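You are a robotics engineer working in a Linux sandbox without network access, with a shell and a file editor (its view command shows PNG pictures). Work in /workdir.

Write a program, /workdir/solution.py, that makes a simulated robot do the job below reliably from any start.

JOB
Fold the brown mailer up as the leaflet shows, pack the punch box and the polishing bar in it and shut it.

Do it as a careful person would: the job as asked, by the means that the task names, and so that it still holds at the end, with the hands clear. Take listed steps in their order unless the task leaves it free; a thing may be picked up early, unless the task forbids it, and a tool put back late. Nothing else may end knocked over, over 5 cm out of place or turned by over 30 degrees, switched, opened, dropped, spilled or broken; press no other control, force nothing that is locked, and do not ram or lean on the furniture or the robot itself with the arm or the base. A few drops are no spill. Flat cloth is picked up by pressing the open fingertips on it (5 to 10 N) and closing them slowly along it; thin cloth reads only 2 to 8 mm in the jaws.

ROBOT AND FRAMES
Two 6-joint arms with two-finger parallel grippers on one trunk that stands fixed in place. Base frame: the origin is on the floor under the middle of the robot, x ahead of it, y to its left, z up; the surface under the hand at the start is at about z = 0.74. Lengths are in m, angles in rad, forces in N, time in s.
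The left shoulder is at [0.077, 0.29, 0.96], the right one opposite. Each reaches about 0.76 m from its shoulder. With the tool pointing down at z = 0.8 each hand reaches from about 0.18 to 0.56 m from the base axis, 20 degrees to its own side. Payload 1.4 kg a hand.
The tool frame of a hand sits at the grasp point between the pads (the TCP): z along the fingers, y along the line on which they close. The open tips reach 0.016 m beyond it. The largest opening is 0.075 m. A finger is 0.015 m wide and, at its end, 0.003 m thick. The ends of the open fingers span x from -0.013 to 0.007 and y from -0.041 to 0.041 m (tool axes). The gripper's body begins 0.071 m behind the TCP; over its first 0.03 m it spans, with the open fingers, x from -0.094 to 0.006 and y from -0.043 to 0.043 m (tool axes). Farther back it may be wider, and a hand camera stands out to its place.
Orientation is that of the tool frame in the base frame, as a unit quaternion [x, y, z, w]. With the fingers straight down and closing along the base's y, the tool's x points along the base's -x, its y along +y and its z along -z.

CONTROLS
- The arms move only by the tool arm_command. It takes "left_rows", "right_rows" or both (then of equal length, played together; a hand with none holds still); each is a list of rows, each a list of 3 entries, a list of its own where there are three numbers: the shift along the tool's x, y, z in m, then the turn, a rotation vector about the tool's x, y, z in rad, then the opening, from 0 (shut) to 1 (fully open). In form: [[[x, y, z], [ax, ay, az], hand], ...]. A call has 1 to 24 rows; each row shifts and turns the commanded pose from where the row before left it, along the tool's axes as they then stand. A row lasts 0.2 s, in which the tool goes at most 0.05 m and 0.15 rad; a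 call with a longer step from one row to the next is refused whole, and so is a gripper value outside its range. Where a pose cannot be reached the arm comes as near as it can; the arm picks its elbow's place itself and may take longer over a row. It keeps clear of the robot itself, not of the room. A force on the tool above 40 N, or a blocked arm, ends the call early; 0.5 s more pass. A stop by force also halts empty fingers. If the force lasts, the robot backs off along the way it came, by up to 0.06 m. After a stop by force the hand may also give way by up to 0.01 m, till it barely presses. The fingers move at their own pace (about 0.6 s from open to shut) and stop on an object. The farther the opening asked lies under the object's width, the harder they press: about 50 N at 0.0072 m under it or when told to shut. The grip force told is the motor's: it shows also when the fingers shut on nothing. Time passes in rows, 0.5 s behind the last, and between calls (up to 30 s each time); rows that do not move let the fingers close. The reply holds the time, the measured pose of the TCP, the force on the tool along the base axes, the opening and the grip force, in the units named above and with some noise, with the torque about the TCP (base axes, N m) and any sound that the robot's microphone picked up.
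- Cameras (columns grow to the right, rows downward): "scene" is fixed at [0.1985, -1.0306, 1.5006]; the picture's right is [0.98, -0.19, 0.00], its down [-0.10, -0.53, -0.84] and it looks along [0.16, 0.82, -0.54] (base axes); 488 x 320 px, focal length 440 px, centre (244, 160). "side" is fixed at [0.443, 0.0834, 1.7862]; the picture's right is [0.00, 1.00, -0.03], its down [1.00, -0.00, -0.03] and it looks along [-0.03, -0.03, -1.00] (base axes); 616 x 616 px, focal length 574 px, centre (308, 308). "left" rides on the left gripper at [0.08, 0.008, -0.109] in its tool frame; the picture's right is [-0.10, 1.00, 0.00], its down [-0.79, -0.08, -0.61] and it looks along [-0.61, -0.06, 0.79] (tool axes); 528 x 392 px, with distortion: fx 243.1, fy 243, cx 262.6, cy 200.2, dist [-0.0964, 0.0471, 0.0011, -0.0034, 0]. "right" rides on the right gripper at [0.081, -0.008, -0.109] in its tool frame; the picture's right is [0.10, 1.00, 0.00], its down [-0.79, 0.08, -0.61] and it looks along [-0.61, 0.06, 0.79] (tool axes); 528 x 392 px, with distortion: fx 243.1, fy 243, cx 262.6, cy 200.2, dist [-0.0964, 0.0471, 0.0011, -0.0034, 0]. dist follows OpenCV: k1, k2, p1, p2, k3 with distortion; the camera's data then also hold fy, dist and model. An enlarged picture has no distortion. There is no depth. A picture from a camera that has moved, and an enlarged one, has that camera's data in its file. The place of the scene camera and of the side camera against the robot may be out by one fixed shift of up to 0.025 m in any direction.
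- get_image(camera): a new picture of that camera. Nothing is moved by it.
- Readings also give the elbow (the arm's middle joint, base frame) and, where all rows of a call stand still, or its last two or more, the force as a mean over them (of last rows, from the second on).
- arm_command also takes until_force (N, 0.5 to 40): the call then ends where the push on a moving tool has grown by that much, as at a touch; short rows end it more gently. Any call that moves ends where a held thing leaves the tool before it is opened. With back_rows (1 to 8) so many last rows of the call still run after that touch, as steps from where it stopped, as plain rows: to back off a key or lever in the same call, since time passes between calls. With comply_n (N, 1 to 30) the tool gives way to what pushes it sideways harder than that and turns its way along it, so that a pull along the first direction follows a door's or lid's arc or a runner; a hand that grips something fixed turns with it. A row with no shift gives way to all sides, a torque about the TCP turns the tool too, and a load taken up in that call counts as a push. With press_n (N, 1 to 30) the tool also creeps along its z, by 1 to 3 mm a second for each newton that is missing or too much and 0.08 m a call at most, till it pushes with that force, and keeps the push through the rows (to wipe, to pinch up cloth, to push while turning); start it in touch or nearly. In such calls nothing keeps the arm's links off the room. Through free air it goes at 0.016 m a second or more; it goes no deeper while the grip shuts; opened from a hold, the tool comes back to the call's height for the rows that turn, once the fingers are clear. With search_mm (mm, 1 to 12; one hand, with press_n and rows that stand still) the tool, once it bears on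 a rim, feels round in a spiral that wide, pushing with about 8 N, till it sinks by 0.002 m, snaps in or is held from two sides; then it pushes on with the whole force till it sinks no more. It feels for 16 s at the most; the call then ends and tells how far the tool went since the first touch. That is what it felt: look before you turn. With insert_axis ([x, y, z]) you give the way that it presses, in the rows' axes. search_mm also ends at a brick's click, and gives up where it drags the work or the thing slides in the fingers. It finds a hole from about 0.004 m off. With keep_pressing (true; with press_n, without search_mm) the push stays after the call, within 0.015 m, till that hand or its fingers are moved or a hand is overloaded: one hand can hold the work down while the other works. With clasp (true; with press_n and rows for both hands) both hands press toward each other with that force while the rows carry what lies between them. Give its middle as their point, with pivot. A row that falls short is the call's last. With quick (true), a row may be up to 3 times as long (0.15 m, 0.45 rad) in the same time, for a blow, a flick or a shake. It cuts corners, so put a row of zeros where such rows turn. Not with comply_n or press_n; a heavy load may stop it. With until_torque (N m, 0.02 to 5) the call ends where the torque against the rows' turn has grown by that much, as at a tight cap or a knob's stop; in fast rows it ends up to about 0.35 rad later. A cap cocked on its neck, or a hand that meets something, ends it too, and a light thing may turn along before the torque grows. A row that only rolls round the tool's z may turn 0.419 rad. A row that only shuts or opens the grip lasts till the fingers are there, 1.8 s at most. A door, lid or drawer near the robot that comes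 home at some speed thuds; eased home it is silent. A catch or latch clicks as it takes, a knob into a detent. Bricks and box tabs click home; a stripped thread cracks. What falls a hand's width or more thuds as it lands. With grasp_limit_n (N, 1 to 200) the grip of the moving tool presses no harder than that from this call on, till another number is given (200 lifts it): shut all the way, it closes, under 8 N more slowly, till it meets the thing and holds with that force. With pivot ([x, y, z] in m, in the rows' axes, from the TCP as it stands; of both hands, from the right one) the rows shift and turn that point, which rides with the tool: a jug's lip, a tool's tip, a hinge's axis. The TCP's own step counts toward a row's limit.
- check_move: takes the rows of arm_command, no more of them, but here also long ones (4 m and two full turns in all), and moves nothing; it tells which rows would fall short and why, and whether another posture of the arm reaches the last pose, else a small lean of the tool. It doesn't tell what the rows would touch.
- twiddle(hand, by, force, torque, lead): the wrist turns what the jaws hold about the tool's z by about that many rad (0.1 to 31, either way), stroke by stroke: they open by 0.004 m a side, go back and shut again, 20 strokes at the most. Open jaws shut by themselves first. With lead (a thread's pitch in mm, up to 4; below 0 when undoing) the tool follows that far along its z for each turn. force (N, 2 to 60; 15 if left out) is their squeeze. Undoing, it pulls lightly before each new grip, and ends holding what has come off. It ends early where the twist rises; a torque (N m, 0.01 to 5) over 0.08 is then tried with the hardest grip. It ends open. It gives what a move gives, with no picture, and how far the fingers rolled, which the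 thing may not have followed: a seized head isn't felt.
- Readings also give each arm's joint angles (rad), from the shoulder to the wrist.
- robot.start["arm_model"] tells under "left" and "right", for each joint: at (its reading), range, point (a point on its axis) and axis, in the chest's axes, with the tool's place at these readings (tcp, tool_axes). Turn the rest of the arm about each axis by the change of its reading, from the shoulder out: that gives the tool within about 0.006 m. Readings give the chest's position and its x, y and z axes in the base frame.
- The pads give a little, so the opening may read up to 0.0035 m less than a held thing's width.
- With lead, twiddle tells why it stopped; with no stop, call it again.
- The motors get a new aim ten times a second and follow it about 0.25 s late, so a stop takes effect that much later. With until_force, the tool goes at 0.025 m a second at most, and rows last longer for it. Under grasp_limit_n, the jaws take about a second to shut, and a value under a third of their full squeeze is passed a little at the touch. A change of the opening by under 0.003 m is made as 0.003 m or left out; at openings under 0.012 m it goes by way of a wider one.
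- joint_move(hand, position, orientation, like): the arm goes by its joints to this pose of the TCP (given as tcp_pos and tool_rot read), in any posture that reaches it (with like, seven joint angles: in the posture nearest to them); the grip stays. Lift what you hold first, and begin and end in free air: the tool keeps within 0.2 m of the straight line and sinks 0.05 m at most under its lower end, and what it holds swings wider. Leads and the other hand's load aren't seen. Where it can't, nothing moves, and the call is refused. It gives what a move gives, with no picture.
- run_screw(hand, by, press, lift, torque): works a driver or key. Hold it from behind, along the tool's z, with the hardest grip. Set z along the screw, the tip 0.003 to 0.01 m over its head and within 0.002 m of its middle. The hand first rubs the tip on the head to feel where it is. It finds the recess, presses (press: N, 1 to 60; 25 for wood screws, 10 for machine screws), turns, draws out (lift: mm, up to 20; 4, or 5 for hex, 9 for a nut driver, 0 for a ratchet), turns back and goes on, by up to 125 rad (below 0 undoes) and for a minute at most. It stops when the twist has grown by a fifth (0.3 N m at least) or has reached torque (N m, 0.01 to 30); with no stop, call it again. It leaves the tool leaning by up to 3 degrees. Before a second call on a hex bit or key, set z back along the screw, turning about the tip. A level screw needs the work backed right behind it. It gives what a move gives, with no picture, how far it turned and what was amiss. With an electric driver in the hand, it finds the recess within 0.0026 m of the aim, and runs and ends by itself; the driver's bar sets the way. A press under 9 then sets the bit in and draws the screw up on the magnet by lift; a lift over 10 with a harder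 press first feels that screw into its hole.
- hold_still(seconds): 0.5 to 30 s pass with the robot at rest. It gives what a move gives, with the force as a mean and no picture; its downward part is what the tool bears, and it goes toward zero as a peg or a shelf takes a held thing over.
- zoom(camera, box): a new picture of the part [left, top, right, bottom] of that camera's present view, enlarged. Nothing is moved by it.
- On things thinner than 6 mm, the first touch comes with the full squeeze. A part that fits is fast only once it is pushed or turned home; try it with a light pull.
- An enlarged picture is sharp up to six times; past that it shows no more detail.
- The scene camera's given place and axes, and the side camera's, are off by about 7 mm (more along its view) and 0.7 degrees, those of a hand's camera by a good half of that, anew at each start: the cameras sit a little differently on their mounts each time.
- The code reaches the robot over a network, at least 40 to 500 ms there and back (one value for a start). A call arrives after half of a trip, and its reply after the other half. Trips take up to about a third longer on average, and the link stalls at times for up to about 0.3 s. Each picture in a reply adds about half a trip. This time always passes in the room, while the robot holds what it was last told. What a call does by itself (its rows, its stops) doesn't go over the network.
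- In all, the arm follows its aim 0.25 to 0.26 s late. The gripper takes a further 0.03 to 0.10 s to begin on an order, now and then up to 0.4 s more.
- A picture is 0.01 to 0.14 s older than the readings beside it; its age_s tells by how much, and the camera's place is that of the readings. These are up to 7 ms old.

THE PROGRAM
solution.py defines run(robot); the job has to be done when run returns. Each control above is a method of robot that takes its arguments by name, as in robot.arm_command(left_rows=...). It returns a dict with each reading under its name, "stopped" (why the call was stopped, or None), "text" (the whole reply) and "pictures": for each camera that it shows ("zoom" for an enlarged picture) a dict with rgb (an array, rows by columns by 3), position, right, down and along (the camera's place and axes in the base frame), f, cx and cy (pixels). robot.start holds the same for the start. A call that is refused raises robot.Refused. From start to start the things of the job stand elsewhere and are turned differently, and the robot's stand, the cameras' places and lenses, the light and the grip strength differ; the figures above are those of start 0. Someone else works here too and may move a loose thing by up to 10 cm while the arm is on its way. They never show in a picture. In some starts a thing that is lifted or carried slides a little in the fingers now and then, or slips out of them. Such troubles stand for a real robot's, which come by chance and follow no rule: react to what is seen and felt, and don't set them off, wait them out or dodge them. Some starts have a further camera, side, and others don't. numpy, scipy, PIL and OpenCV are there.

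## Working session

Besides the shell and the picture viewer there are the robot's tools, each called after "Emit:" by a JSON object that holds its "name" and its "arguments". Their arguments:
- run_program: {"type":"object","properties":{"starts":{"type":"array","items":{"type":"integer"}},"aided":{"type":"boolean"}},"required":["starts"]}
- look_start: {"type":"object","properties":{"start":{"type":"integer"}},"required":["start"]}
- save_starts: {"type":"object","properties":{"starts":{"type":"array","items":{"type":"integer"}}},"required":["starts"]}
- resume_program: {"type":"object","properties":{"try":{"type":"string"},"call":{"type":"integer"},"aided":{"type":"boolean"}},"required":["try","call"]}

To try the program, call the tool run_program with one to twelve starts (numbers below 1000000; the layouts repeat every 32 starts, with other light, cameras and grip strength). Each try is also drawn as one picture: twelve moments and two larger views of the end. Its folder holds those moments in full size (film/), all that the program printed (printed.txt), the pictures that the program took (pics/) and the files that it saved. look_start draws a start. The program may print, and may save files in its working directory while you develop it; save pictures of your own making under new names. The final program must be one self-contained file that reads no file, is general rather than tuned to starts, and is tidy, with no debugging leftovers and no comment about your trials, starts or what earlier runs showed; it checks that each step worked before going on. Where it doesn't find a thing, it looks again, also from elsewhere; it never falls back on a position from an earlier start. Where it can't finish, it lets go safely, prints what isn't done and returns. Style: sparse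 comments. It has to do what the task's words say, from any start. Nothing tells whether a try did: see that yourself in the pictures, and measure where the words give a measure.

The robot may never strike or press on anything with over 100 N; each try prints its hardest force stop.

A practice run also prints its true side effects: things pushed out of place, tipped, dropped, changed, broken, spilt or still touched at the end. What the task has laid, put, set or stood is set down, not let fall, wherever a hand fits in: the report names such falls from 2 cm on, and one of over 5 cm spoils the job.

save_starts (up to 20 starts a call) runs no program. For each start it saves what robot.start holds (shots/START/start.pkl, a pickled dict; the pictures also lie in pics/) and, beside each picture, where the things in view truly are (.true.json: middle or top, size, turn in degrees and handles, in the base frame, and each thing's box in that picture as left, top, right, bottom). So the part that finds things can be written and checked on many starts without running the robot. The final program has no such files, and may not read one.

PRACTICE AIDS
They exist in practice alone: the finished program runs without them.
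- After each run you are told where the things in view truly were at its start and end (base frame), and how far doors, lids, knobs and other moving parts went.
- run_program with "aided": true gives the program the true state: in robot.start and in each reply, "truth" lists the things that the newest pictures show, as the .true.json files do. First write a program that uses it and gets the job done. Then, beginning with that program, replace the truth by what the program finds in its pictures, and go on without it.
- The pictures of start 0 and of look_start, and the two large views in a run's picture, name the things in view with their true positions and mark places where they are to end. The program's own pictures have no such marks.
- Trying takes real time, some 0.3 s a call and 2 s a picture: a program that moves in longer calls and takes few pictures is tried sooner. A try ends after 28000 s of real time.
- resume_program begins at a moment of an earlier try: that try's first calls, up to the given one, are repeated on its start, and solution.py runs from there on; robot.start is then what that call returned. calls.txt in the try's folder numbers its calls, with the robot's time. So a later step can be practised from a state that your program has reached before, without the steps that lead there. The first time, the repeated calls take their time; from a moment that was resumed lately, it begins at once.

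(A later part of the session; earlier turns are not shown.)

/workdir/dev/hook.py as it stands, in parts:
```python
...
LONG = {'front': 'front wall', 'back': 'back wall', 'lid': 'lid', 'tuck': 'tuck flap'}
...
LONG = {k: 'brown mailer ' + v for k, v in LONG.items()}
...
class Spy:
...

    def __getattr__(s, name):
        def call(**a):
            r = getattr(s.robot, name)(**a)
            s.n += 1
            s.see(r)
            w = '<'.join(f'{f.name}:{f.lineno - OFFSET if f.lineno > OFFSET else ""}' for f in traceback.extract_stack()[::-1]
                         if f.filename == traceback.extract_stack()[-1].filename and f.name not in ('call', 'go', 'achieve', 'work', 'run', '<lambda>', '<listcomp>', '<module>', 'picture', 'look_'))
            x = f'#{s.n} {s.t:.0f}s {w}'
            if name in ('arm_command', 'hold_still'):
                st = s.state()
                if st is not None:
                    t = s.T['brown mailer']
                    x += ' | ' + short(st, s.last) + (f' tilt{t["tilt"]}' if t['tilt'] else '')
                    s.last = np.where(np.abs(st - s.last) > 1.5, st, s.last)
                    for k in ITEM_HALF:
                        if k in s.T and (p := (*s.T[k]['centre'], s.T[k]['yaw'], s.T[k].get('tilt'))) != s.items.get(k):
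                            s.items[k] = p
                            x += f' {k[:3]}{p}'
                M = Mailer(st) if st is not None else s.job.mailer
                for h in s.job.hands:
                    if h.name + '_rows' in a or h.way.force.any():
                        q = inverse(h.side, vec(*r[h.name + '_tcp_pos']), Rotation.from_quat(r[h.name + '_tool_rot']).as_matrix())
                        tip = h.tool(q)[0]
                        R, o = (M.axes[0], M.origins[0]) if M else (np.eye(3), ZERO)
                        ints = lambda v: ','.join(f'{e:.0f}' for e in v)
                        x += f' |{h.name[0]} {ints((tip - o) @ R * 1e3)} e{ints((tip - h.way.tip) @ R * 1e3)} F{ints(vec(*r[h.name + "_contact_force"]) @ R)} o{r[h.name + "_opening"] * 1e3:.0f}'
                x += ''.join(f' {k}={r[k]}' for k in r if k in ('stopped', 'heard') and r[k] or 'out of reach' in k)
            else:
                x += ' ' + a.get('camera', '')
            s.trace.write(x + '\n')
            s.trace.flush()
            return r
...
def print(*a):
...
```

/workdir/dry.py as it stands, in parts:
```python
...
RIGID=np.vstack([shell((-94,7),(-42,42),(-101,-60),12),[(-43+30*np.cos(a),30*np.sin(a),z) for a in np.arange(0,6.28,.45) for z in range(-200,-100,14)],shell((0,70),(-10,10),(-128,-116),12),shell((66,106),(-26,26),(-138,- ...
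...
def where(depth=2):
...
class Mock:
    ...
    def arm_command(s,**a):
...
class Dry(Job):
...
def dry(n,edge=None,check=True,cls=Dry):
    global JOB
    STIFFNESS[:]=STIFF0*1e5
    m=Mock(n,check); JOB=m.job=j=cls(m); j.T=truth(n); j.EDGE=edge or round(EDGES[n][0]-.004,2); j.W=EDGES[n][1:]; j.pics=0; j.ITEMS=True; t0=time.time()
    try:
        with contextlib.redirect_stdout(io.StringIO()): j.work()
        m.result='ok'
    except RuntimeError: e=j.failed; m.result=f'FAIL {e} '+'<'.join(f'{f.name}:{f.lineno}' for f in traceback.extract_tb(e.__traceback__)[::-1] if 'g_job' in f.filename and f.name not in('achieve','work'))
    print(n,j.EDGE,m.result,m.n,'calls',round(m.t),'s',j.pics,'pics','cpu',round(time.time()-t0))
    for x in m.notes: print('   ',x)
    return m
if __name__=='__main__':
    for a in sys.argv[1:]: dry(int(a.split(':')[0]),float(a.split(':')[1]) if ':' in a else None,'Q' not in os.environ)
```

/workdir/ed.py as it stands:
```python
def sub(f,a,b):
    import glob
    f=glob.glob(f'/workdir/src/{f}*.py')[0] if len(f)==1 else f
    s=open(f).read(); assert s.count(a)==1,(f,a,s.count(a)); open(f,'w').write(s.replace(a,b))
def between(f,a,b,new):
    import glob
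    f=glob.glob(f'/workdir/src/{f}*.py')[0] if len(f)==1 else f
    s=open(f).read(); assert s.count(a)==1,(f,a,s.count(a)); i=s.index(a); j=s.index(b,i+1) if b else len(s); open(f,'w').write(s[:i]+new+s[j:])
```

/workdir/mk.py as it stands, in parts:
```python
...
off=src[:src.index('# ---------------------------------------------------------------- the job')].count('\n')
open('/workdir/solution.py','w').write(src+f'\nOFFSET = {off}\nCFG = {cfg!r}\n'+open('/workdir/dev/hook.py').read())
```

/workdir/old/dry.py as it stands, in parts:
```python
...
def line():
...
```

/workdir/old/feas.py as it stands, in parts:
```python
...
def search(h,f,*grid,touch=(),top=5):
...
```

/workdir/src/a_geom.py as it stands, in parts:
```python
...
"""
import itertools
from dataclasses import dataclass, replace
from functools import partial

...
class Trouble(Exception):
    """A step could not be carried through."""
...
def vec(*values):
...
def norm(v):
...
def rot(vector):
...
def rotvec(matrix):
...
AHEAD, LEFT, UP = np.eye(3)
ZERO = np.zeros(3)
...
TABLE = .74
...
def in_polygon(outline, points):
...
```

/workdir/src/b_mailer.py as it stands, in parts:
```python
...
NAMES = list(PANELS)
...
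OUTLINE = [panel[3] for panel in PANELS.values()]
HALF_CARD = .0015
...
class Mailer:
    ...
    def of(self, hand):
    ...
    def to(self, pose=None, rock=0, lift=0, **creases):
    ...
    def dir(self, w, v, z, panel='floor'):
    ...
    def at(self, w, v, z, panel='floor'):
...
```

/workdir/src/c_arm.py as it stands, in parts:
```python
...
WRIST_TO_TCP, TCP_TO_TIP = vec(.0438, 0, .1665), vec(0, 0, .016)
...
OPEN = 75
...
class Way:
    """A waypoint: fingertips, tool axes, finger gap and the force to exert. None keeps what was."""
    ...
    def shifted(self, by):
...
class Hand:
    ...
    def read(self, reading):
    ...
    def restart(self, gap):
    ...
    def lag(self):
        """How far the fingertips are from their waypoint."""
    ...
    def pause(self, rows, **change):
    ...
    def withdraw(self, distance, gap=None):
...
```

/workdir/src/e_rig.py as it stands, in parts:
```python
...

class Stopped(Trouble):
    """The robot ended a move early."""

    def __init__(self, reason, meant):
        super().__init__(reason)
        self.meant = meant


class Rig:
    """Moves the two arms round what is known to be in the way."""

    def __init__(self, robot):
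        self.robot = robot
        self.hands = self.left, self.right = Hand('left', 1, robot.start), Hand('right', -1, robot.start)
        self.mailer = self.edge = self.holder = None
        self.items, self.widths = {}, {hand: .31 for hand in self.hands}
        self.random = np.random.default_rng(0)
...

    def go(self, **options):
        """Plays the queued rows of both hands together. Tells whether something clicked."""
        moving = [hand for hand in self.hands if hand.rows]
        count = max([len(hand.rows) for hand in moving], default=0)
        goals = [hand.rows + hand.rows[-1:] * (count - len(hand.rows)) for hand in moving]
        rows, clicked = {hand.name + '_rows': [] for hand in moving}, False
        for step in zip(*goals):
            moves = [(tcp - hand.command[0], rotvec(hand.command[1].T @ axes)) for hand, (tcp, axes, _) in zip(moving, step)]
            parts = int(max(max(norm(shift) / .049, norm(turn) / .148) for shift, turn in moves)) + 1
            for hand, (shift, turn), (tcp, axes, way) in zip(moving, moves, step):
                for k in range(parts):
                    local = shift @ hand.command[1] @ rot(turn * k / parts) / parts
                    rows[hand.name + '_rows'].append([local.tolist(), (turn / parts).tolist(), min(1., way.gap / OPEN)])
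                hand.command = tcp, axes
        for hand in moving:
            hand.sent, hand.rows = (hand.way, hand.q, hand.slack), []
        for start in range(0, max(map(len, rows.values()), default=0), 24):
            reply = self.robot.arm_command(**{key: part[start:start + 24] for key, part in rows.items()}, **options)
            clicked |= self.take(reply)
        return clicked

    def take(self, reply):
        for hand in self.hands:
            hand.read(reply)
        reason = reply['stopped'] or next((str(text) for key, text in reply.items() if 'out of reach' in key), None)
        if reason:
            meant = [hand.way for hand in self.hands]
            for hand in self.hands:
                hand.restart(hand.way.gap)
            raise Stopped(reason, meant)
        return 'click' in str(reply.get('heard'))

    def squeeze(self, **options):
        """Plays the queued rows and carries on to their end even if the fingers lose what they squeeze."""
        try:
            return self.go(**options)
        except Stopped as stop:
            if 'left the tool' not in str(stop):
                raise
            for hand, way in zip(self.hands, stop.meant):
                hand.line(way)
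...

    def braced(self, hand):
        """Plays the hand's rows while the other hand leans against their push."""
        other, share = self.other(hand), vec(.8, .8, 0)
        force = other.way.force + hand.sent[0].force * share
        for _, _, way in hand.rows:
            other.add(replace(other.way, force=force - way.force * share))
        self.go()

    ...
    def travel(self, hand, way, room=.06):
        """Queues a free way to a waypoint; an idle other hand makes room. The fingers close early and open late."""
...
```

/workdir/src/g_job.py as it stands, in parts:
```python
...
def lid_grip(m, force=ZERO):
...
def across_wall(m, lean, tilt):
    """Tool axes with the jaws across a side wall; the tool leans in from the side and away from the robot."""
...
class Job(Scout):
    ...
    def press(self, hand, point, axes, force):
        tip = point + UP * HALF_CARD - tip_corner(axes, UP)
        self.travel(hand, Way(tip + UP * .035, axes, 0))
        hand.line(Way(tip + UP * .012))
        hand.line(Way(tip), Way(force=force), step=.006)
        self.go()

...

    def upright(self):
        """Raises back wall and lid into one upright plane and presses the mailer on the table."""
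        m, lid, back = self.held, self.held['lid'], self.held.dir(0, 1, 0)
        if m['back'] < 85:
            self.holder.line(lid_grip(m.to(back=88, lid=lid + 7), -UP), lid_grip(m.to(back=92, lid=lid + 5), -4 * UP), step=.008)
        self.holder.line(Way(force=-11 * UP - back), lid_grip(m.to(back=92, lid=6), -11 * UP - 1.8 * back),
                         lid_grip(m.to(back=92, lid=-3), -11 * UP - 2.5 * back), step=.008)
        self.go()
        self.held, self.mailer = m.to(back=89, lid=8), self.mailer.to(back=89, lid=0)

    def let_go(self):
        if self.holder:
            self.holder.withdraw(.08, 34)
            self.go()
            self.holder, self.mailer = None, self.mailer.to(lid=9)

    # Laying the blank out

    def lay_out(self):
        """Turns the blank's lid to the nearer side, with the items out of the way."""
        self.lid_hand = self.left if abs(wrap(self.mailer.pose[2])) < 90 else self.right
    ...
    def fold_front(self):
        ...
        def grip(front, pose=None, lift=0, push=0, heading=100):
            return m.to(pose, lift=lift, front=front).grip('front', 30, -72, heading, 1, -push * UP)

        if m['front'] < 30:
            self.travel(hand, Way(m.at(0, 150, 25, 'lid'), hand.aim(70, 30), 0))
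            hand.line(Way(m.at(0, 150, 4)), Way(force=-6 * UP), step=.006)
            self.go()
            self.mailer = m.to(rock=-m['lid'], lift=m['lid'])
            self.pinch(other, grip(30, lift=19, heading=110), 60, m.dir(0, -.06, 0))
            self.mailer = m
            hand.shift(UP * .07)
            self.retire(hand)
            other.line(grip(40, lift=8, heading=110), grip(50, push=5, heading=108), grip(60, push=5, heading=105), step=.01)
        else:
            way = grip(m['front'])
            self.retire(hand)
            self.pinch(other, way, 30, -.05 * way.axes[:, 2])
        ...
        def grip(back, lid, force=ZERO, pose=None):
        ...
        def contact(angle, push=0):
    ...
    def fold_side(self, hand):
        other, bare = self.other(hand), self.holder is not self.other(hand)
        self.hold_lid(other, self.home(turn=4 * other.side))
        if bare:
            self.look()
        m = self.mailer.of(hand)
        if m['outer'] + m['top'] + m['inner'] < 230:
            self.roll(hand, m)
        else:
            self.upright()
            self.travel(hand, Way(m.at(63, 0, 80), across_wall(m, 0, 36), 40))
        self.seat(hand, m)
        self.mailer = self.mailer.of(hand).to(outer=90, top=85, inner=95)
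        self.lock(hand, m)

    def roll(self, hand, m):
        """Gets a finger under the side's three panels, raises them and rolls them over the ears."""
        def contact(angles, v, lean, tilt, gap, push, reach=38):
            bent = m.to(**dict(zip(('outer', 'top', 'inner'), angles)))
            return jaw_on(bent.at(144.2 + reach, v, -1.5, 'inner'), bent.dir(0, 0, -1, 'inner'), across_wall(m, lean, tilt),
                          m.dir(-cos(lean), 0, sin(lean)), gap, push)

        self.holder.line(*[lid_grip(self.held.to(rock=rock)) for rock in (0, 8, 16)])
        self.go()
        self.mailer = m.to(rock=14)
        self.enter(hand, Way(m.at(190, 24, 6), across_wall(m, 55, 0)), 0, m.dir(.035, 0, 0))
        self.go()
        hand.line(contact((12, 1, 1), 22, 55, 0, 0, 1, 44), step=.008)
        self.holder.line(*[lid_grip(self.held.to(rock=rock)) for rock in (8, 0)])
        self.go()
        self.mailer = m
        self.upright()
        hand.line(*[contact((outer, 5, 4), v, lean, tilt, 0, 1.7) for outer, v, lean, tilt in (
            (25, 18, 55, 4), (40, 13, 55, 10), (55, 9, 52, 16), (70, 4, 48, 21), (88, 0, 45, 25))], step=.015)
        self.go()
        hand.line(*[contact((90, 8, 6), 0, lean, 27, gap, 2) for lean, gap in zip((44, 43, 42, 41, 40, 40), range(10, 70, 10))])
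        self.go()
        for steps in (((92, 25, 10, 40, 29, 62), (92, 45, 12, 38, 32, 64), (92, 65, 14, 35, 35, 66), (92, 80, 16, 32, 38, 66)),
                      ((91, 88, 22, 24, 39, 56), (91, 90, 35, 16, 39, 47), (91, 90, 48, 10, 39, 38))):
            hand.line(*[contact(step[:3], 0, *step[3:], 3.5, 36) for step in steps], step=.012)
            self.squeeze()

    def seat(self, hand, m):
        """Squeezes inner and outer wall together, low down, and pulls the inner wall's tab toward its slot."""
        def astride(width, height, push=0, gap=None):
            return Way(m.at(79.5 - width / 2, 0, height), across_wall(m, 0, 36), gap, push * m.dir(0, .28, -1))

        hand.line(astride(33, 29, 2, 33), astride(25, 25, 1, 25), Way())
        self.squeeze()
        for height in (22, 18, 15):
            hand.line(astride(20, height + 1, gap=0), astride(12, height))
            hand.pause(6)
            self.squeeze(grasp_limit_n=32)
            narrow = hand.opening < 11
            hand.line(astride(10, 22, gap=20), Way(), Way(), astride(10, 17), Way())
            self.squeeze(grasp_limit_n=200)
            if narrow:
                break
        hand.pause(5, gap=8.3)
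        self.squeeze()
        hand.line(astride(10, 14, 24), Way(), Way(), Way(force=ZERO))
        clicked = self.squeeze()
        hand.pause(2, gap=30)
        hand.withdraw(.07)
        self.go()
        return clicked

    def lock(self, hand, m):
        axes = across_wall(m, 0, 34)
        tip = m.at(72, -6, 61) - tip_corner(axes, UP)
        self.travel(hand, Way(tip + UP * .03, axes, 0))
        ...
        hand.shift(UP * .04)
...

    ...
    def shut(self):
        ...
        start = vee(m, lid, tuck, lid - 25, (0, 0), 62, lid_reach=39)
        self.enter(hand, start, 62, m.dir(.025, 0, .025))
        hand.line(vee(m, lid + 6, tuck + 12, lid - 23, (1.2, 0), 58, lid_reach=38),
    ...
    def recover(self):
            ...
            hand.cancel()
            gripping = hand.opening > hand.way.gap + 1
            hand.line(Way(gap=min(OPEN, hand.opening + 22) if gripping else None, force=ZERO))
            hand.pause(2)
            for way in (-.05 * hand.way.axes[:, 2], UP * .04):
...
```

```bash
cd /workdir; cat > clr.py <<'P'
exec(open('dry.py').read().replace("if __name__","if 0 and __name__"))
DF=[]
for z in np.arange(16,-59,-1.5):
    x0=np.interp(-z,(-16,10,30,45,50),(-4,-27,-44,-69,-90)); t=np.interp(-z,(-16,10,30,48),(2.6,6,13.5,20))
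    for x in np.linspace(x0,7,int((7-x0)/2)+2): DF+=[(x,0,z),(x,t*(1 if x>-30 else .6),z),(x,t*.3,z)]
DF=np.array(DF)
def panel_dist(X,M):
    D=[]
    for A,o,L in zip(M.axes,M.origins,OUTLINE):
        P=(X-o)@A; a=L[:,None]; e=(np.roll(L,-1,0)-L)[:,None]; t=np.clip(((P[:,:2]-a)*e).sum(-1)/(e*e).sum(-1),0,1); d=norm(P[:,:2]-a-t[...,None]*e).min(0)
        z=np.abs(P[:,2])-HALF_CARD; D.append(np.where(in_polygon(L,P[:,:2]),z,np.hypot(d,np.maximum(z,0))))
    return np.array(D)
def gaps(way,gap,M,off=ZERO,n=1):
    """min clearance (mm) per part along way+off..way"""
    f=DF+[0,gap/2,0]; out=[]
    for name,X in(('+y',f),('-y',f*[1,-1,1]),('body',RIGID)):
        best=(9,)
        for k in np.linspace(1,0,n) if n>1 else [0]:
            W=way.tip+off*k+(X/1e3-TCP_TO_TIP)@way.axes.T; D=panel_dist(W,M); i,j=np.unravel_index(D.argmin(),D.shape); best=min(best,(D[i,j],NAMES[i],k,X[j,0],X[j,2]),(W[:,2].min()-TABLE,'table',k,0,0))
        out.append(f'{name} {best[0]*1e3:.1f} {best[1]}@{best[2]:.1f}(x{best[3]:.0f},z{best[4]:.0f})')
    return '; '.join(out)
P
cat > t.py <<'P'
exec(open('clr.py').read())
class C(Dry):
    def enter(s,hand,way,gap,offset):
        print(where().split('<')[1:3],gaps(way,gap,s.mailer,offset,8)); Dry.enter(s,hand,way,gap,offset)
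m=dry(15,check=False,cls=C)
P
sed -i 's/with contextlib.redirect_stdout(io.StringIO()): j.work()/j.work()/' dry.py; python3 t.py; python3 mont.py 2 700 runs/064_start1/film/*1[01]*.png 2>/dev/null; ls runs/064_start1/film; python3 tr.py 064_start1 347 354 all | cut -c1-120
```

```text
['fold_front:214'] +y 1.4 front@0.7(x7,z16); -y 3.3 table@0.0(x0,z0); body 28.8 front@0.0(x7,z-60)
['fold_back:244'] +y 5.2 table@0.0(x0,z0); -y 18.8 tuck@0.9(x7,z16); body 5.7 table@0.0(x0,z0)
['fold_ears:276'] +y 13.5 front@0.0(x-13,z-5); -y 13.5 front@0.3(x7,z1); body 35.9 front@0.0(x7,z-60)
['fold_ears:287'] +y 8.0 front_earL@0.0(x-15,z4); -y 5.7 front_earL@0.0(x-16,z2); body 29.6 innerL@0.0(x-69,z-60)
['fold_ears:287'] +y 7.3 back_earL@0.0(x7,z-5); -y 5.8 back_earL@0.0(x7,z-8); body 21.6 wingL@0.0(x7,z-60)
['fold_ears:276'] +y 11.1 front_earL@0.4(x7,z-0); -y 13.5 front@0.4(x5,z6); body 35.9 front@0.0(x7,z-60)
['fold_ears:287'] +y 5.7 front_earR@0.0(x-16,z2); -y 8.0 front_earR@0.0(x-15,z4); body 29.6 innerR@0.0(x-69,z-60)
['fold_ears:287'] +y 5.8 back_earR@0.0(x7,z-8); -y 7.3 back_earR@0.0(x7,z-5); body 21.6 wingR@0.0(x7,z-60)
['hold_lid:102', 'fold_side:318'] +y 15.5 wingL@0.1(x5,z14); -y 15.5 wingL@0.3(x-10,z-6); body 14.9 wingL@0.0(x7,z-60)
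['fold_side:323'] +y -1.4 innerR@0.0(x-2,z1); -y 0.8 innerR@0.0(x7,z2); body 16.7 table@0.0(x0,z0)
['hold_lid:102', 'fold_side:318'] +y 15.5 wingR@0.4(x2,z10); -y 15.5 wingR@0.7(x-0,z14); body 14.9 wingR@0.0(x7,z-60)
['fold_side:323'] +y 0.8 innerL@0.0(x7,z2); -y -1.4 innerL@0.0(x-2,z1); body 16.7 table@0.0(x0,z0)
['hold_lid:102', 'pack:507'] +y 15.5 wingL@0.4(x5,z1); -y 15.5 wingL@0.1(x-18,z-12); body 14.9 wingL@0.0(x7,z-60)
['fold_first_wing:565'] +y 8.5 wingR@0.0(x-1,z-11); -y 14.5 wingR@0.0(x-2,z6); body 42.8 table@1.0(x0,z0)
['pinch_tuck:569', 'fold_tuck:575'] +y 13.5 tuck@0.1(x-6,z12); -y 13.5 tuck@0.3(x3,z8); body 40.7 tuck@0.0(x7,z-60)
['pinch_tuck:569', 'fold_last_wing:597'] +y 13.5 tuck@0.3(x-4,z2); -y 13.5 tuck@0.4(x1,z1); body 32.5 wingR@0.0(x7,z-60)
['fold_last_wing:603'] +y 14.5 wingL@0.0(x7,z1); -y 8.5 wingL@0.0(x-1,z-11); body 42.8 table@1.0(x0,z0)
[] +y 0.0 lid@0.0(x7,z16); -y -1.5 tuck@0.3(x-13,z6); body 21.1 lid@0.0(x7,z-60)
15 0.3 ok 215 calls 671 s 100 pics cpu 21
    park pun -20->[  0.49   0.41 -30.  ] 33
    park pol -20->[ 0.54 -0.37  0.  ] 35
00_0s.png
01_18s.png
02_55s.png
03_98s.png
04_127s.png
05_190s.png
06_245s.png
07_349s.png
08_439s.png
09_551s.png
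10_761s.png
11_810s.png
347 visit 420,0,-83.9 |l -107,-52,206 e2,1,-1 F1,7,1 o75
348 visit 420,0,-83.9 |r 63,-70,165 e-1,2,-1 F2,-2,2 o75
349 look left
350 look right
351 look scene
352 look side
look 420,0,-83.9 (0.0s)
>>> 729s stage 12 fold the left wing: ok
353 shut:613 420,0,-83.9 |r 286,-142,239 e-1,-1,1 F-4,-2,-4 o75
354 shut:618 408,-24,-82.0 lid=-7 tuck=115 pun(0.434, -0.017, 0.751, -79.0, 0) pol(0.432, -0.028, 0.768, -85.0, 0) |l -4
>>> shut the lid: stopped in row 17 (left hand): the held thing left the tool; the commanded pose is now the measured on
```

```bash
cd /workdir; python3 - <<'P'
from ed import *
sub('a',"import itertools\n","import itertools\nimport re\n")
between('e',"class Stopped(Trouble):","class Rig:","")
between('e',"    def go(self","    def braced(",'''    def go(self, **options):
        """Plays the queued rows of both hands together. Tells whether something clicked."""
        moving, count = [hand for hand in self.hands if hand.rows], max(len(hand.rows) for hand in self.hands)
        goals = {hand: hand.rows or [(*hand.command, hand.way)] for hand in self.hands}
        goals = {hand: rows + rows[-1:] * (count - len(rows)) for hand, rows in goals.items()}
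        rows, steps, clicked = {hand.name + '_rows': [] for hand in moving}, [], False
        for step in range(count):
            aims = [goals[hand][step] for hand in moving]
            moves = [(tcp - hand.command[0], rotvec(hand.command[1].T @ axes)) for hand, (tcp, axes, _) in zip(moving, aims)]
            parts = int(max(max(norm(shift) / .049, norm(turn) / .148) for shift, turn in moves)) + 1
            steps += [step] * parts
            for hand, (shift, turn), (tcp, axes, way) in zip(moving, moves, aims):
                for k in range(parts):
                    local = shift @ hand.command[1] @ rot(turn * k / parts) / parts
                    rows[hand.name + '_rows'].append([local.tolist(), (turn / parts).tolist(), min(1., way.gap / OPEN)])
                hand.command = tcp, axes
        for hand in moving:
            hand.sent, hand.rows = (hand.way, hand.q, hand.slack), []
        for start in range(0, len(steps), 24):
            reply = self.robot.arm_command(**{key: part[start:start + 24] for key, part in rows.items()}, **options)
            # A flap that folds away between the jaws reads as a lost hold; the move is then taken up again.
            lost = re.search(r'row (\\d+).*left the tool', reply['stopped'] or '')
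            if lost and not any(len(hand.load) for hand in self.hands):
                for hand in self.hands:
                    hand.read(reply)
                    hand.command, hand.rows = hand.tcp, goals[hand][steps[start:][:int(lost[1])][-1]:]
                return self.go(**options)
            clicked |= self.take(reply)
        return clicked

    def take(self, reply):
        for hand in self.hands:
            hand.read(reply)
        reason = reply['stopped'] or next((str(text) for key, text in reply.items() if 'out of reach' in key), None)
        if reason:
            for hand in self.hands:
                hand.restart(hand.way.gap)
            raise Trouble(reason)
        return 'click' in str(reply.get('heard'))

''')
s=open('src/g_job.py').read().replace('self.squeeze(','self.go('); open('src/g_job.py','w').write(s)
between('g',"    def upright(self):","    def let_go(",'''    def upright(self):
        """Raises back wall and lid into one upright plane and presses the mailer on the table.

        The hand also pushes forward, or the lid's spring would tip the box back.
        """
        hand, m, lid, back = self.holder, self.held, self.held['lid'], self.held.dir(0, 1, 0)
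        if m['back'] < 85:
            hand.line(lid_grip(m.to(back=88, lid=lid + 7), -UP), lid_grip(m.to(back=92, lid=lid + 5), -4 * UP), step=.008)
        hand.line(Way(force=-15 * UP - 2 * back), lid_grip(m.to(back=92, lid=6), -15 * UP - 3 * back),
                  lid_grip(m.to(back=92, lid=-3), -15 * UP - 3.6 * back), step=.008)
        self.go()
        for _ in range(2):
            ahead = np.clip(.003 - hand.lag() @ back, 0, .008)
            if m['back'] > 85 and ahead > .002:
                m, self.mailer = (each.to(each.pose - back * ahead) for each in (m, self.mailer))
                hand.line(hand.way.shifted(-back * ahead), Way())
                self.go()
        self.held, self.mailer = m.to(back=89, lid=11), self.mailer.to(back=89, lid=0)

''')
sub('g',"""        self.mailer = m
        self.upright()
        hand.line(*[contact((outer""","""        self.mailer, self.held = (each.to(each.pose - m.dir(0, .004, 0)) for each in (m, self.held))
        self.upright()
        m = self.mailer
        hand.line(*[contact((outer""")
sub('g',"""        if m['outer'] + m['top'] + m['inner'] < 230:
            self.roll(hand, m)
        else:
            self.upright()
            self.travel(hand, Way(m.at(63, 0, 80), across_wall(m, 0, 36), 40))
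        self.seat(hand, m)
        self.mailer = self.mailer.of(hand).to(outer=90, top=85, inner=95)
        self.lock(hand, m)
""","""        if m['outer'] < 70 or m['top'] + m['inner'] < 110:
            self.roll(hand, m)
        else:
            self.upright()
            self.enter(hand, Way(m.at(55, 0, 29), across_wall(m, 0, 36)), 60, UP * .055)
        self.mailer = self.mailer.of(hand).to(outer=90, top=85, inner=95)
        self.seat(hand, self.mailer)
        self.lock(hand, self.mailer)
""")
between('g',"        for height in (22, 18, 15):","    def lock(",'''        for height in (22, 18, 15):
            hand.line(astride(20, height + 1, gap=0), astride(12, height))
            hand.pause(6)
            self.go(grasp_limit_n=32)
            narrow = hand.opening < 11
            hand.line(astride(10, 22, gap=20), Way(), Way(), astride(10, 17), Way())
            self.go(grasp_limit_n=200)
            if narrow:
                break
        for gap in (8.3, 8.7, 9.1):
            hand.pause(5, gap=gap)
            self.go()
            hand.line(astride(10, 14, 24), Way(), Way(), astride(10, 14))
            if self.go() or hand.lag()[2] < 0:
                break
            hand.line(astride(10, 17, gap=20), Way(), Way())
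        hand.line(astride(20, 16, gap=30), astride(50, 30, gap=64), Way(), step=.01)
        hand.withdraw(.07)
        self.go()

''')
sub('g',"self.enter(hand, start, 62, m.dir(.025, 0, .025))","self.enter(hand, start, 62, m.dir(0, .004, .045))")
sub('g',"grip(30, lift=19, heading=110), 60,","grip(30, lift=20.5, heading=110), 57,")
sub('g',"""            gripping = hand.opening > hand.way.gap + 1
            hand.line(Way(gap=min(OPEN, hand.opening + 22) if gripping else None, force=ZERO))
""","""            hand.line(Way(gap=min(OPEN, hand.opening + 25) if hand.opening > 1 else None, force=ZERO))
""")
sub('dev/hook.py',"""(f' tilt{t["tilt"]}' if t['tilt'] else '')""","""(s.tilt() if t['tilt'] else '')""")
sub('dev/hook.py',"""    def __getattr__(s, name):""","""    def tilt(s):
        g = lambda ks, sg: next((f"{np.degrees(np.arcsin(s.fresh[LONG[k]]['axis'][2] * e)):.0f}" for k, e in zip(ks, sg) if LONG[k] in s.fresh), '?')
        return f" tilt{s.T['brown mailer']['tilt']}(u{g(('back', 'front', 'lid', 'tuck'), (1, -1, 1, 1))},v{g(('outerL', 'outerR', 'innerL', 'innerR'), (1, -1, 1, -1))})"

    def __getattr__(s, name):""")
sub('dev/hook.py',"""o{r[h.name + "_opening"] * 1e3:.0f}'""","""o{r[h.name + "_opening"] * 1e3:.{int(.006 < r[h.name + "_opening"] < .012)}f}' + (f'/{r[h.name + "_finger_force"]:.0f}N' if .006 < r[h.name + "_opening"] < .012 else '')""")
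sub('dev/hook.py',"if k in s.T and (p := (*s.T[k]['centre'], s.T[k]['yaw'], s.T[k].get('tilt'))) != s.items.get(k):","if k in s.T and np.abs((p := vec(*vec(*s.T[k]['centre']) * 1e3, s.T[k]['yaw'], s.T[k].get('tilt', 0))) - s.items.get(k, 0)).max() > 2.5:")
sub('dev/hook.py',"x += f' {k[:3]}{p}'","x += f' {k[:3]}(' + ','.join(f'{e:.0f}' for e in p) + ')'")
P
grep -n "Stopped\|squeeze(" src/*; python3 t.py | tail -4; python3 dry.py 15 | cut -c1-200; cat a.txt b.txt | grep -B3 "NONE\|FAIL" | cut -c1-100 | head -30
```

```text
[] +y 0.0 lid@0.0(x7,z16); -y -1.5 tuck@0.1(x5,z-17); body 21.1 lid@0.0(x7,z-60)
15 0.3 ok 231 calls 699 s 104 pics cpu 21
    park pun -20->[  0.49   0.41 -30.  ] 33
    park pol -20->[ 0.54 -0.37  0.  ] 35
15 0.3 ok 231 calls 699 s 104 pics cpu 19
    park pun -20->[  0.49   0.41 -30.  ] 33
    park pol -20->[ 0.54 -0.37  0.  ] 35
2 0.25 ok 217 calls 646 s 100 pics cpu 15
    park pun -20->[  0.28   0.26 -60.  ] 12
    park pun -1->[  0.27   0.25 -90.  ] 7
    park pun 7->NONE
--
18 0.25 ok 208 calls 634 s 99 pics cpu 12
    park pol -20->[ 0.34 -0.34 30.  ] 31
19 0.3 ok 199 calls 609 s 98 pics cpu 15
    park pun -1->NONE
    park pun -1->NONE
--
    park pol -14->[  0.4   -0.34 -30.  ] 31
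25 0.3 ok 215 calls 650 s 100 pics cpu 17
    park pun -20->[0.4  0.29 0.  ] 7
    park pun 7->NONE
    park pol -20->[ 0.43 -0.44 30.  ] 33
    park pun 7->NONE
```

```bash
cd /workdir && ls && wc -l src/*.py dev/*.py && cat mk.py && cat dev/hook.py
```

```text
a.txt
b.txt
cal.pkl
clr.py
col.pkl
col2.pkl
dev
dry.py
ed.py
edges.pkl
geo.py
last.sh
lay.py
mk.py
mont.py
off.py
old
ortho.py
pics
resume.pkl
runs
shots
solution.py
src
start0
summ.py
t.py
t2.py
t3.py
t5.py
tr.py
   102 src/a_geom.py
   146 src/b_mailer.py
   204 src/c_arm.py
   325 src/d_vision.py
   177 src/e_rig.py
   179 src/f_scout.py
   724 src/g_job.py
   218 dev/hook.py
  2075 total
"""mk.py [final] [key=value ...] [from=run:stage]  -> solution.py"""
import sys,glob,pickle,base64
src=''.join(open(f).read() for f in sorted(glob.glob('/workdir/src/[a-g]*.py'))).rstrip()+'\n'
if sys.argv[1:]==['final']: open('/workdir/solution.py','w').write(src); sys.exit()
cfg={}
for a in sys.argv[1:]:
    k,v=a.split('=')
    if k=='from':
        run,stage=v.split(':'); d,=glob.glob(f'/workdir/runs/{run}*' if '_' not in run else f'/workdir/runs/{run}')
        st=[s for s in pickle.load(open(d+'/log.pkl','rb'))['states'] if s['stage']==int(stage)][0]
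        cfg['resume']=base64.b64encode(pickle.dumps(st)).decode(); print('resume',d.split('/')[-1],'call',st['n'])
    else: cfg[k]=eval(v)
off=src[:src.index('# ---------------------------------------------------------------- the job')].count('\n')
open('/workdir/solution.py','w').write(src+f'\nOFFSET = {off}\nCFG = {cfg!r}\n'+open('/workdir/dev/hook.py').read())


# ================================================================ development hook
import base64, pickle, traceback, time, builtins
np.set_printoptions(precision=1, suppress=True, linewidth=250)
LONG = {'front': 'front wall', 'back': 'back wall', 'lid': 'lid', 'tuck': 'tuck flap'}
MID = {'front': (0, -76.8), 'back': (0, 77.2), 'lid': (0, 152.4), 'tuck': (0, 224)}
for n_, w_, s_ in (('L', 'left', -1), ('R', 'right', 1)):
    for k_, v_, m_ in (('front_ear', 'front ear', (95.5, -75.5)), ('back_ear', 'back ear', (95.5, 75.5)), ('outer', 'outer wall', (108, 0)),
                       ('top', 'wall top', (140.8, 0)), ('inner', 'inner wall', (172.9, 0)), ('wing', 'lid wing', (88.3, 152.3))):
        LONG[k_ + n_] = w_ + ' ' + v_
        MID[k_ + n_] = (s_ * m_[0], m_[1])
LONG = {k: 'brown mailer ' + v for k, v in LONG.items()}
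SHORT = {k: k.replace('front_ear', 'fe').replace('back_ear', 'be').replace('outer', 'o').replace('inner', 'i').replace('top', 't').replace('wing', 'w') for k in NAMES}


def true_state(T, fresh=None):
    m = T['brown mailer']
    creases = [T[LONG[k]]['now'] if LONG[k] in T else 0 for k in NAMES[1:]]
    M = Mailer([0, 0, 0, *creases])
    names = [k for k in NAMES[1:] if LONG[k] in (fresh or T)]
    src = np.array([[0, 0]] + [M.at(*MID[k], 0, k)[:2] for k in names])
    dst = np.array([m['centre'][:2]] + [T[LONG[k]]['centre'][:2] for k in names])
    w = np.array([2.] + [1 if abs(M.axes[M.index(k)][2, 2]) > .99 else .3 for k in names])[:, None]
    x = least_squares(lambda x: np.r_[((src @ about(UP, x[2])[:2, :2].T + x[:2] - dst) * w).ravel(), .0015 * (x[2] - m['yaw'])], [*m['centre'][:2], m['yaw']]).x
    return np.r_[x, creases]


def short(state, ref=None, tol=1.5):
    s = f'{state[0] * 1e3:.0f},{state[1] * 1e3:.0f},{state[2]:.1f}'
    return s + ''.join(f' {SHORT[k]}={v:.0f}' for i, (k, v) in enumerate(zip(NAMES[1:], state[3:])) if abs(v - (0 if ref is None else ref[3 + i])) > tol)


class Spy:
    def __init__(s, robot):
        s.robot, s.start, s.n, s.T, s.fresh, s.job = robot, robot.start, 0, {}, {}, None
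        s.trace, s.last, s.frame, s.t = open('trace.txt', 'w'), np.zeros(19), (ZERO, ZERO), 0
        s.items = {}
        s.see(robot.start)

    def see(s, r):
        s.t = r.get('time', s.t)
        if r.get('truth'):
            s.fresh = {t['name']: t for t in r['truth']}
            s.T.update(s.fresh)

    def cal(s, pose):
        a, b = s.frame
        turn = b[2] - a[2]
        return vec(*(b[:2] + about(UP, turn)[:2, :2] @ (vec(*pose[:2]) - a[:2])), wrap(pose[2] + turn))

    def state(s):
        if 'brown mailer' not in s.T:
            return None
        st = true_state(s.T, s.fresh)
        st[:3] = s.cal(st[:3])
        return st

    def tilt(s):
        g = lambda ks, sg: next((f"{np.degrees(np.arcsin(s.fresh[LONG[k]]['axis'][2] * e)):.0f}" for k, e in zip(ks, sg) if LONG[k] in s.fresh), '?')
        return f" tilt{s.T['brown mailer']['tilt']}(u{g(('back', 'front', 'lid', 'tuck'), (1, -1, 1, 1))},v{g(('outerL', 'outerR', 'innerL', 'innerR'), (1, -1, 1, -1))})"

    def __getattr__(s, name):
        def call(**a):
            r = getattr(s.robot, name)(**a)
            s.n += 1
            s.see(r)
            w = '<'.join(f'{f.name}:{f.lineno - OFFSET if f.lineno > OFFSET else ""}' for f in traceback.extract_stack()[::-1]
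                         if f.filename == traceback.extract_stack()[-1].filename and f.name not in ('call', 'go', 'achieve', 'work', 'run', '<lambda>', '<listcomp>', '<module>', 'picture', 'look_'))
            x = f'#{s.n} {s.t:.0f}s {w}'
            if name in ('arm_command', 'hold_still'):
                st = s.state()
                if st is not None:
                    t = s.T['brown mailer']
                    x += ' | ' + short(st, s.last) + (s.tilt() if t['tilt'] else '')
                    s.last = np.where(np.abs(st - s.last) > 1.5, st, s.last)
                    for k in ITEM_HALF:
                        if k in s.T and np.abs((p := vec(*vec(*s.T[k]['centre']) * 1e3, s.T[k]['yaw'], s.T[k].get('tilt', 0))) - s.items.get(k, 0)).max() > 2.5:
                            s.items[k] = p
                            x += f' {k[:3]}(' + ','.join(f'{e:.0f}' for e in p) + ')'
                M = Mailer(st) if st is not None else s.job.mailer
                for h in s.job.hands:
                    if h.name + '_rows' in a or h.way.force.any():
                        q = inverse(h.side, vec(*r[h.name + '_tcp_pos']), Rotation.from_quat(r[h.name + '_tool_rot']).as_matrix())
                        tip = h.tool(q)[0]
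                        R, o = (M.axes[0], M.origins[0]) if M else (np.eye(3), ZERO)
                        ints = lambda v: ','.join(f'{e:.0f}' for e in v)
                        x += f' |{h.name[0]} {ints((tip - o) @ R * 1e3)} e{ints((tip - h.way.tip) @ R * 1e3)} F{ints(vec(*r[h.name + "_contact_force"]) @ R)} o{r[h.name + "_opening"] * 1e3:.{int(.006 < r[h.name + "_opening"] < .012)}f}' + (f'/{r[h.name + "_finger_force"]:.0f}N' if .006 < r[h.name + "_opening"] < .012 else '')
                x += ''.join(f' {k}={r[k]}' for k in r if k in ('stopped', 'heard') and r[k] or 'out of reach' in k)
            else:
                x += ' ' + a.get('camera', '')
            s.trace.write(x + '\n')
            s.trace.flush()
            return r
        return call


def print(*a):
    builtins.print(f'#{SPY.n}', *a)
    SPY.trace.write('>>> ' + ' '.join(map(str, a)) + '\n')


def plain(o):
    if isinstance(o, Way):
        return ('Way', {k: plain(v) for k, v in vars(o).items()})
    if isinstance(o, Mailer):
        return ('Mailer', (o.state, o.side))
    if isinstance(o, Hand):
        return ('Hand', o.name)
    if isinstance(o, View):
        return ('View', {k: v for k, v in vars(o).items() if k not in ('rgb', 'warmth', 'card', 'depth')})
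    if isinstance(o, dict):
        return ('dict', [(plain(k), plain(v)) for k, v in o.items()])
    if isinstance(o, (list, tuple)):
        return (type(o).__name__, [plain(v) for v in o])
    return ('is', o)


def rich(p, job):
    kind, v = p
    if kind == 'Way':
        return Way(**{k: rich(e, job) for k, e in v.items()})
    if kind == 'Mailer':
        return Mailer(*v)
    if kind == 'Hand':
        return getattr(job, v)
    if kind == 'View':
        o = View.__new__(View)
        vars(o).update(v)
        return o
    if kind == 'dict':
        return {rich(k, job): rich(e, job) for k, e in v}
    if kind in ('list', 'tuple'):
        return dict(list=list, tuple=tuple)[kind](rich(e, job) for e in v)
    return v


real_track = track
LOG = dict(looks=[], states=[], views=[])


def track(views, mailer, worked, *more):
    truth = SPY.state()
    entry = dict(n=SPY.n, calls=[v.call for v in views], prior=mailer.state, side=mailer.side, worked=list(worked), truth=truth, more=more,
                 T=dict(SPY.T), fresh=list(SPY.fresh), frame=SPY.frame)
    LOG['looks'].append(entry)
    t0 = time.process_time()
    found = real_track(views, mailer, worked, *more) if truth is None or CFG.get('real') else None
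    entry['found'] = found and found.state
    if truth is not None and not CFG.get('real'):
        found = Mailer(truth, mailer.side)
    note = ''
    if truth is not None and CFG.get('real') and found:
        d = found.state - truth
        d[2] = wrap(d[2])
        note = ' ERR ' + short(d, tol=3.5)
    x = f'look {short(found.state, mailer.state, 2.5) if found else None}{note} ({time.process_time() - t0:.1f}s)'
    print(x) if CFG.get('looks', 1) else SPY.trace.write(x + '\n')
    return found


class Dev(Job):
    def picture(s, camera, points=None):
        v = Job.picture(s, camera, points)
        v.call = SPY.n
        LOG['views'].append(dict(plain(v)[1], grey=s.greys.get(camera, np.full(3, 128, 'f4')), q=[h.measured for h in s.hands]))
        return v

    def survey(s):
        Job.survey(s)
        x = ''
        if SPY.T:
            SPY.fresh = SPY.T
            SPY.frame = true_state(SPY.T)[:3], s.mailer.pose.copy()
            x = f' true {short(SPY.frame[0])}' + ''.join(f' {k[:3]} err {(p - SPY.cal((*SPY.T[k]["centre"][:2], SPY.T[k]["yaw"]))) * (1e3, 1e3, 1)}' for k, p in s.items.items() if k in SPY.T)
        print(f'survey {short(s.mailer.state)} edge {s.edge:.3f} widths', *[f'{w:.3f}' for w in s.widths.values()], s.fixed, x)

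    def stages(s):
        return list(Job.stages(s))

    def achieve(s, goal, *a):
        k = s.count = s.count + 1
        if k < CFG.get('first', 0):
            return True
        if k >= CFG.get('last', 99):
            raise KeyboardInterrupt
        skip = ('robot', 'random', 'hands', 'left', 'right', 'views', 'count')
        LOG['states'].append(dict(stage=k, n=SPY.n, frame=SPY.frame, T=dict(SPY.T), hands=[plain(dict(vars(h))) for h in s.hands],
                                  job=plain({k: v for k, v in vars(s).items() if k not in skip})))
        ok = Job.achieve(s, goal, *a)
        print(f'{SPY.t:.0f}s stage {k} {goal}:', 'ok' if ok else 'FAILED')
        return ok


def run(robot):
    global SPY
    SPY = Spy(robot)
    if 'resume' in CFG:
        state = pickle.loads(base64.b64decode(CFG['resume']))
        SPY.start = dict(robot.start, pictures={})
        SPY.n, SPY.frame, SPY.T, CFG['first'] = state['n'], state['frame'], {**state['T'], **SPY.T} if CFG.get('aided', 1) else {}, state['stage']
    job = SPY.job = Dev(SPY)
    job.count = -1
    if 'resume' in CFG:
        vars(job).update(rich(state['job'], job))
        for h, d in zip(job.hands, state['hands']):
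            vars(h).update(rich(d, job))
    if CFG.get('noside'):
        job.lenses.pop('side', None)
        job.fixed = [c for c in job.fixed if c != 'side']
    try:
        job.work()
    except KeyboardInterrupt:
        pass
    except Exception:
        print(traceback.format_exc()[-900:])
    finally:
        pickle.dump(LOG, open('log.pkl', 'wb'))
```

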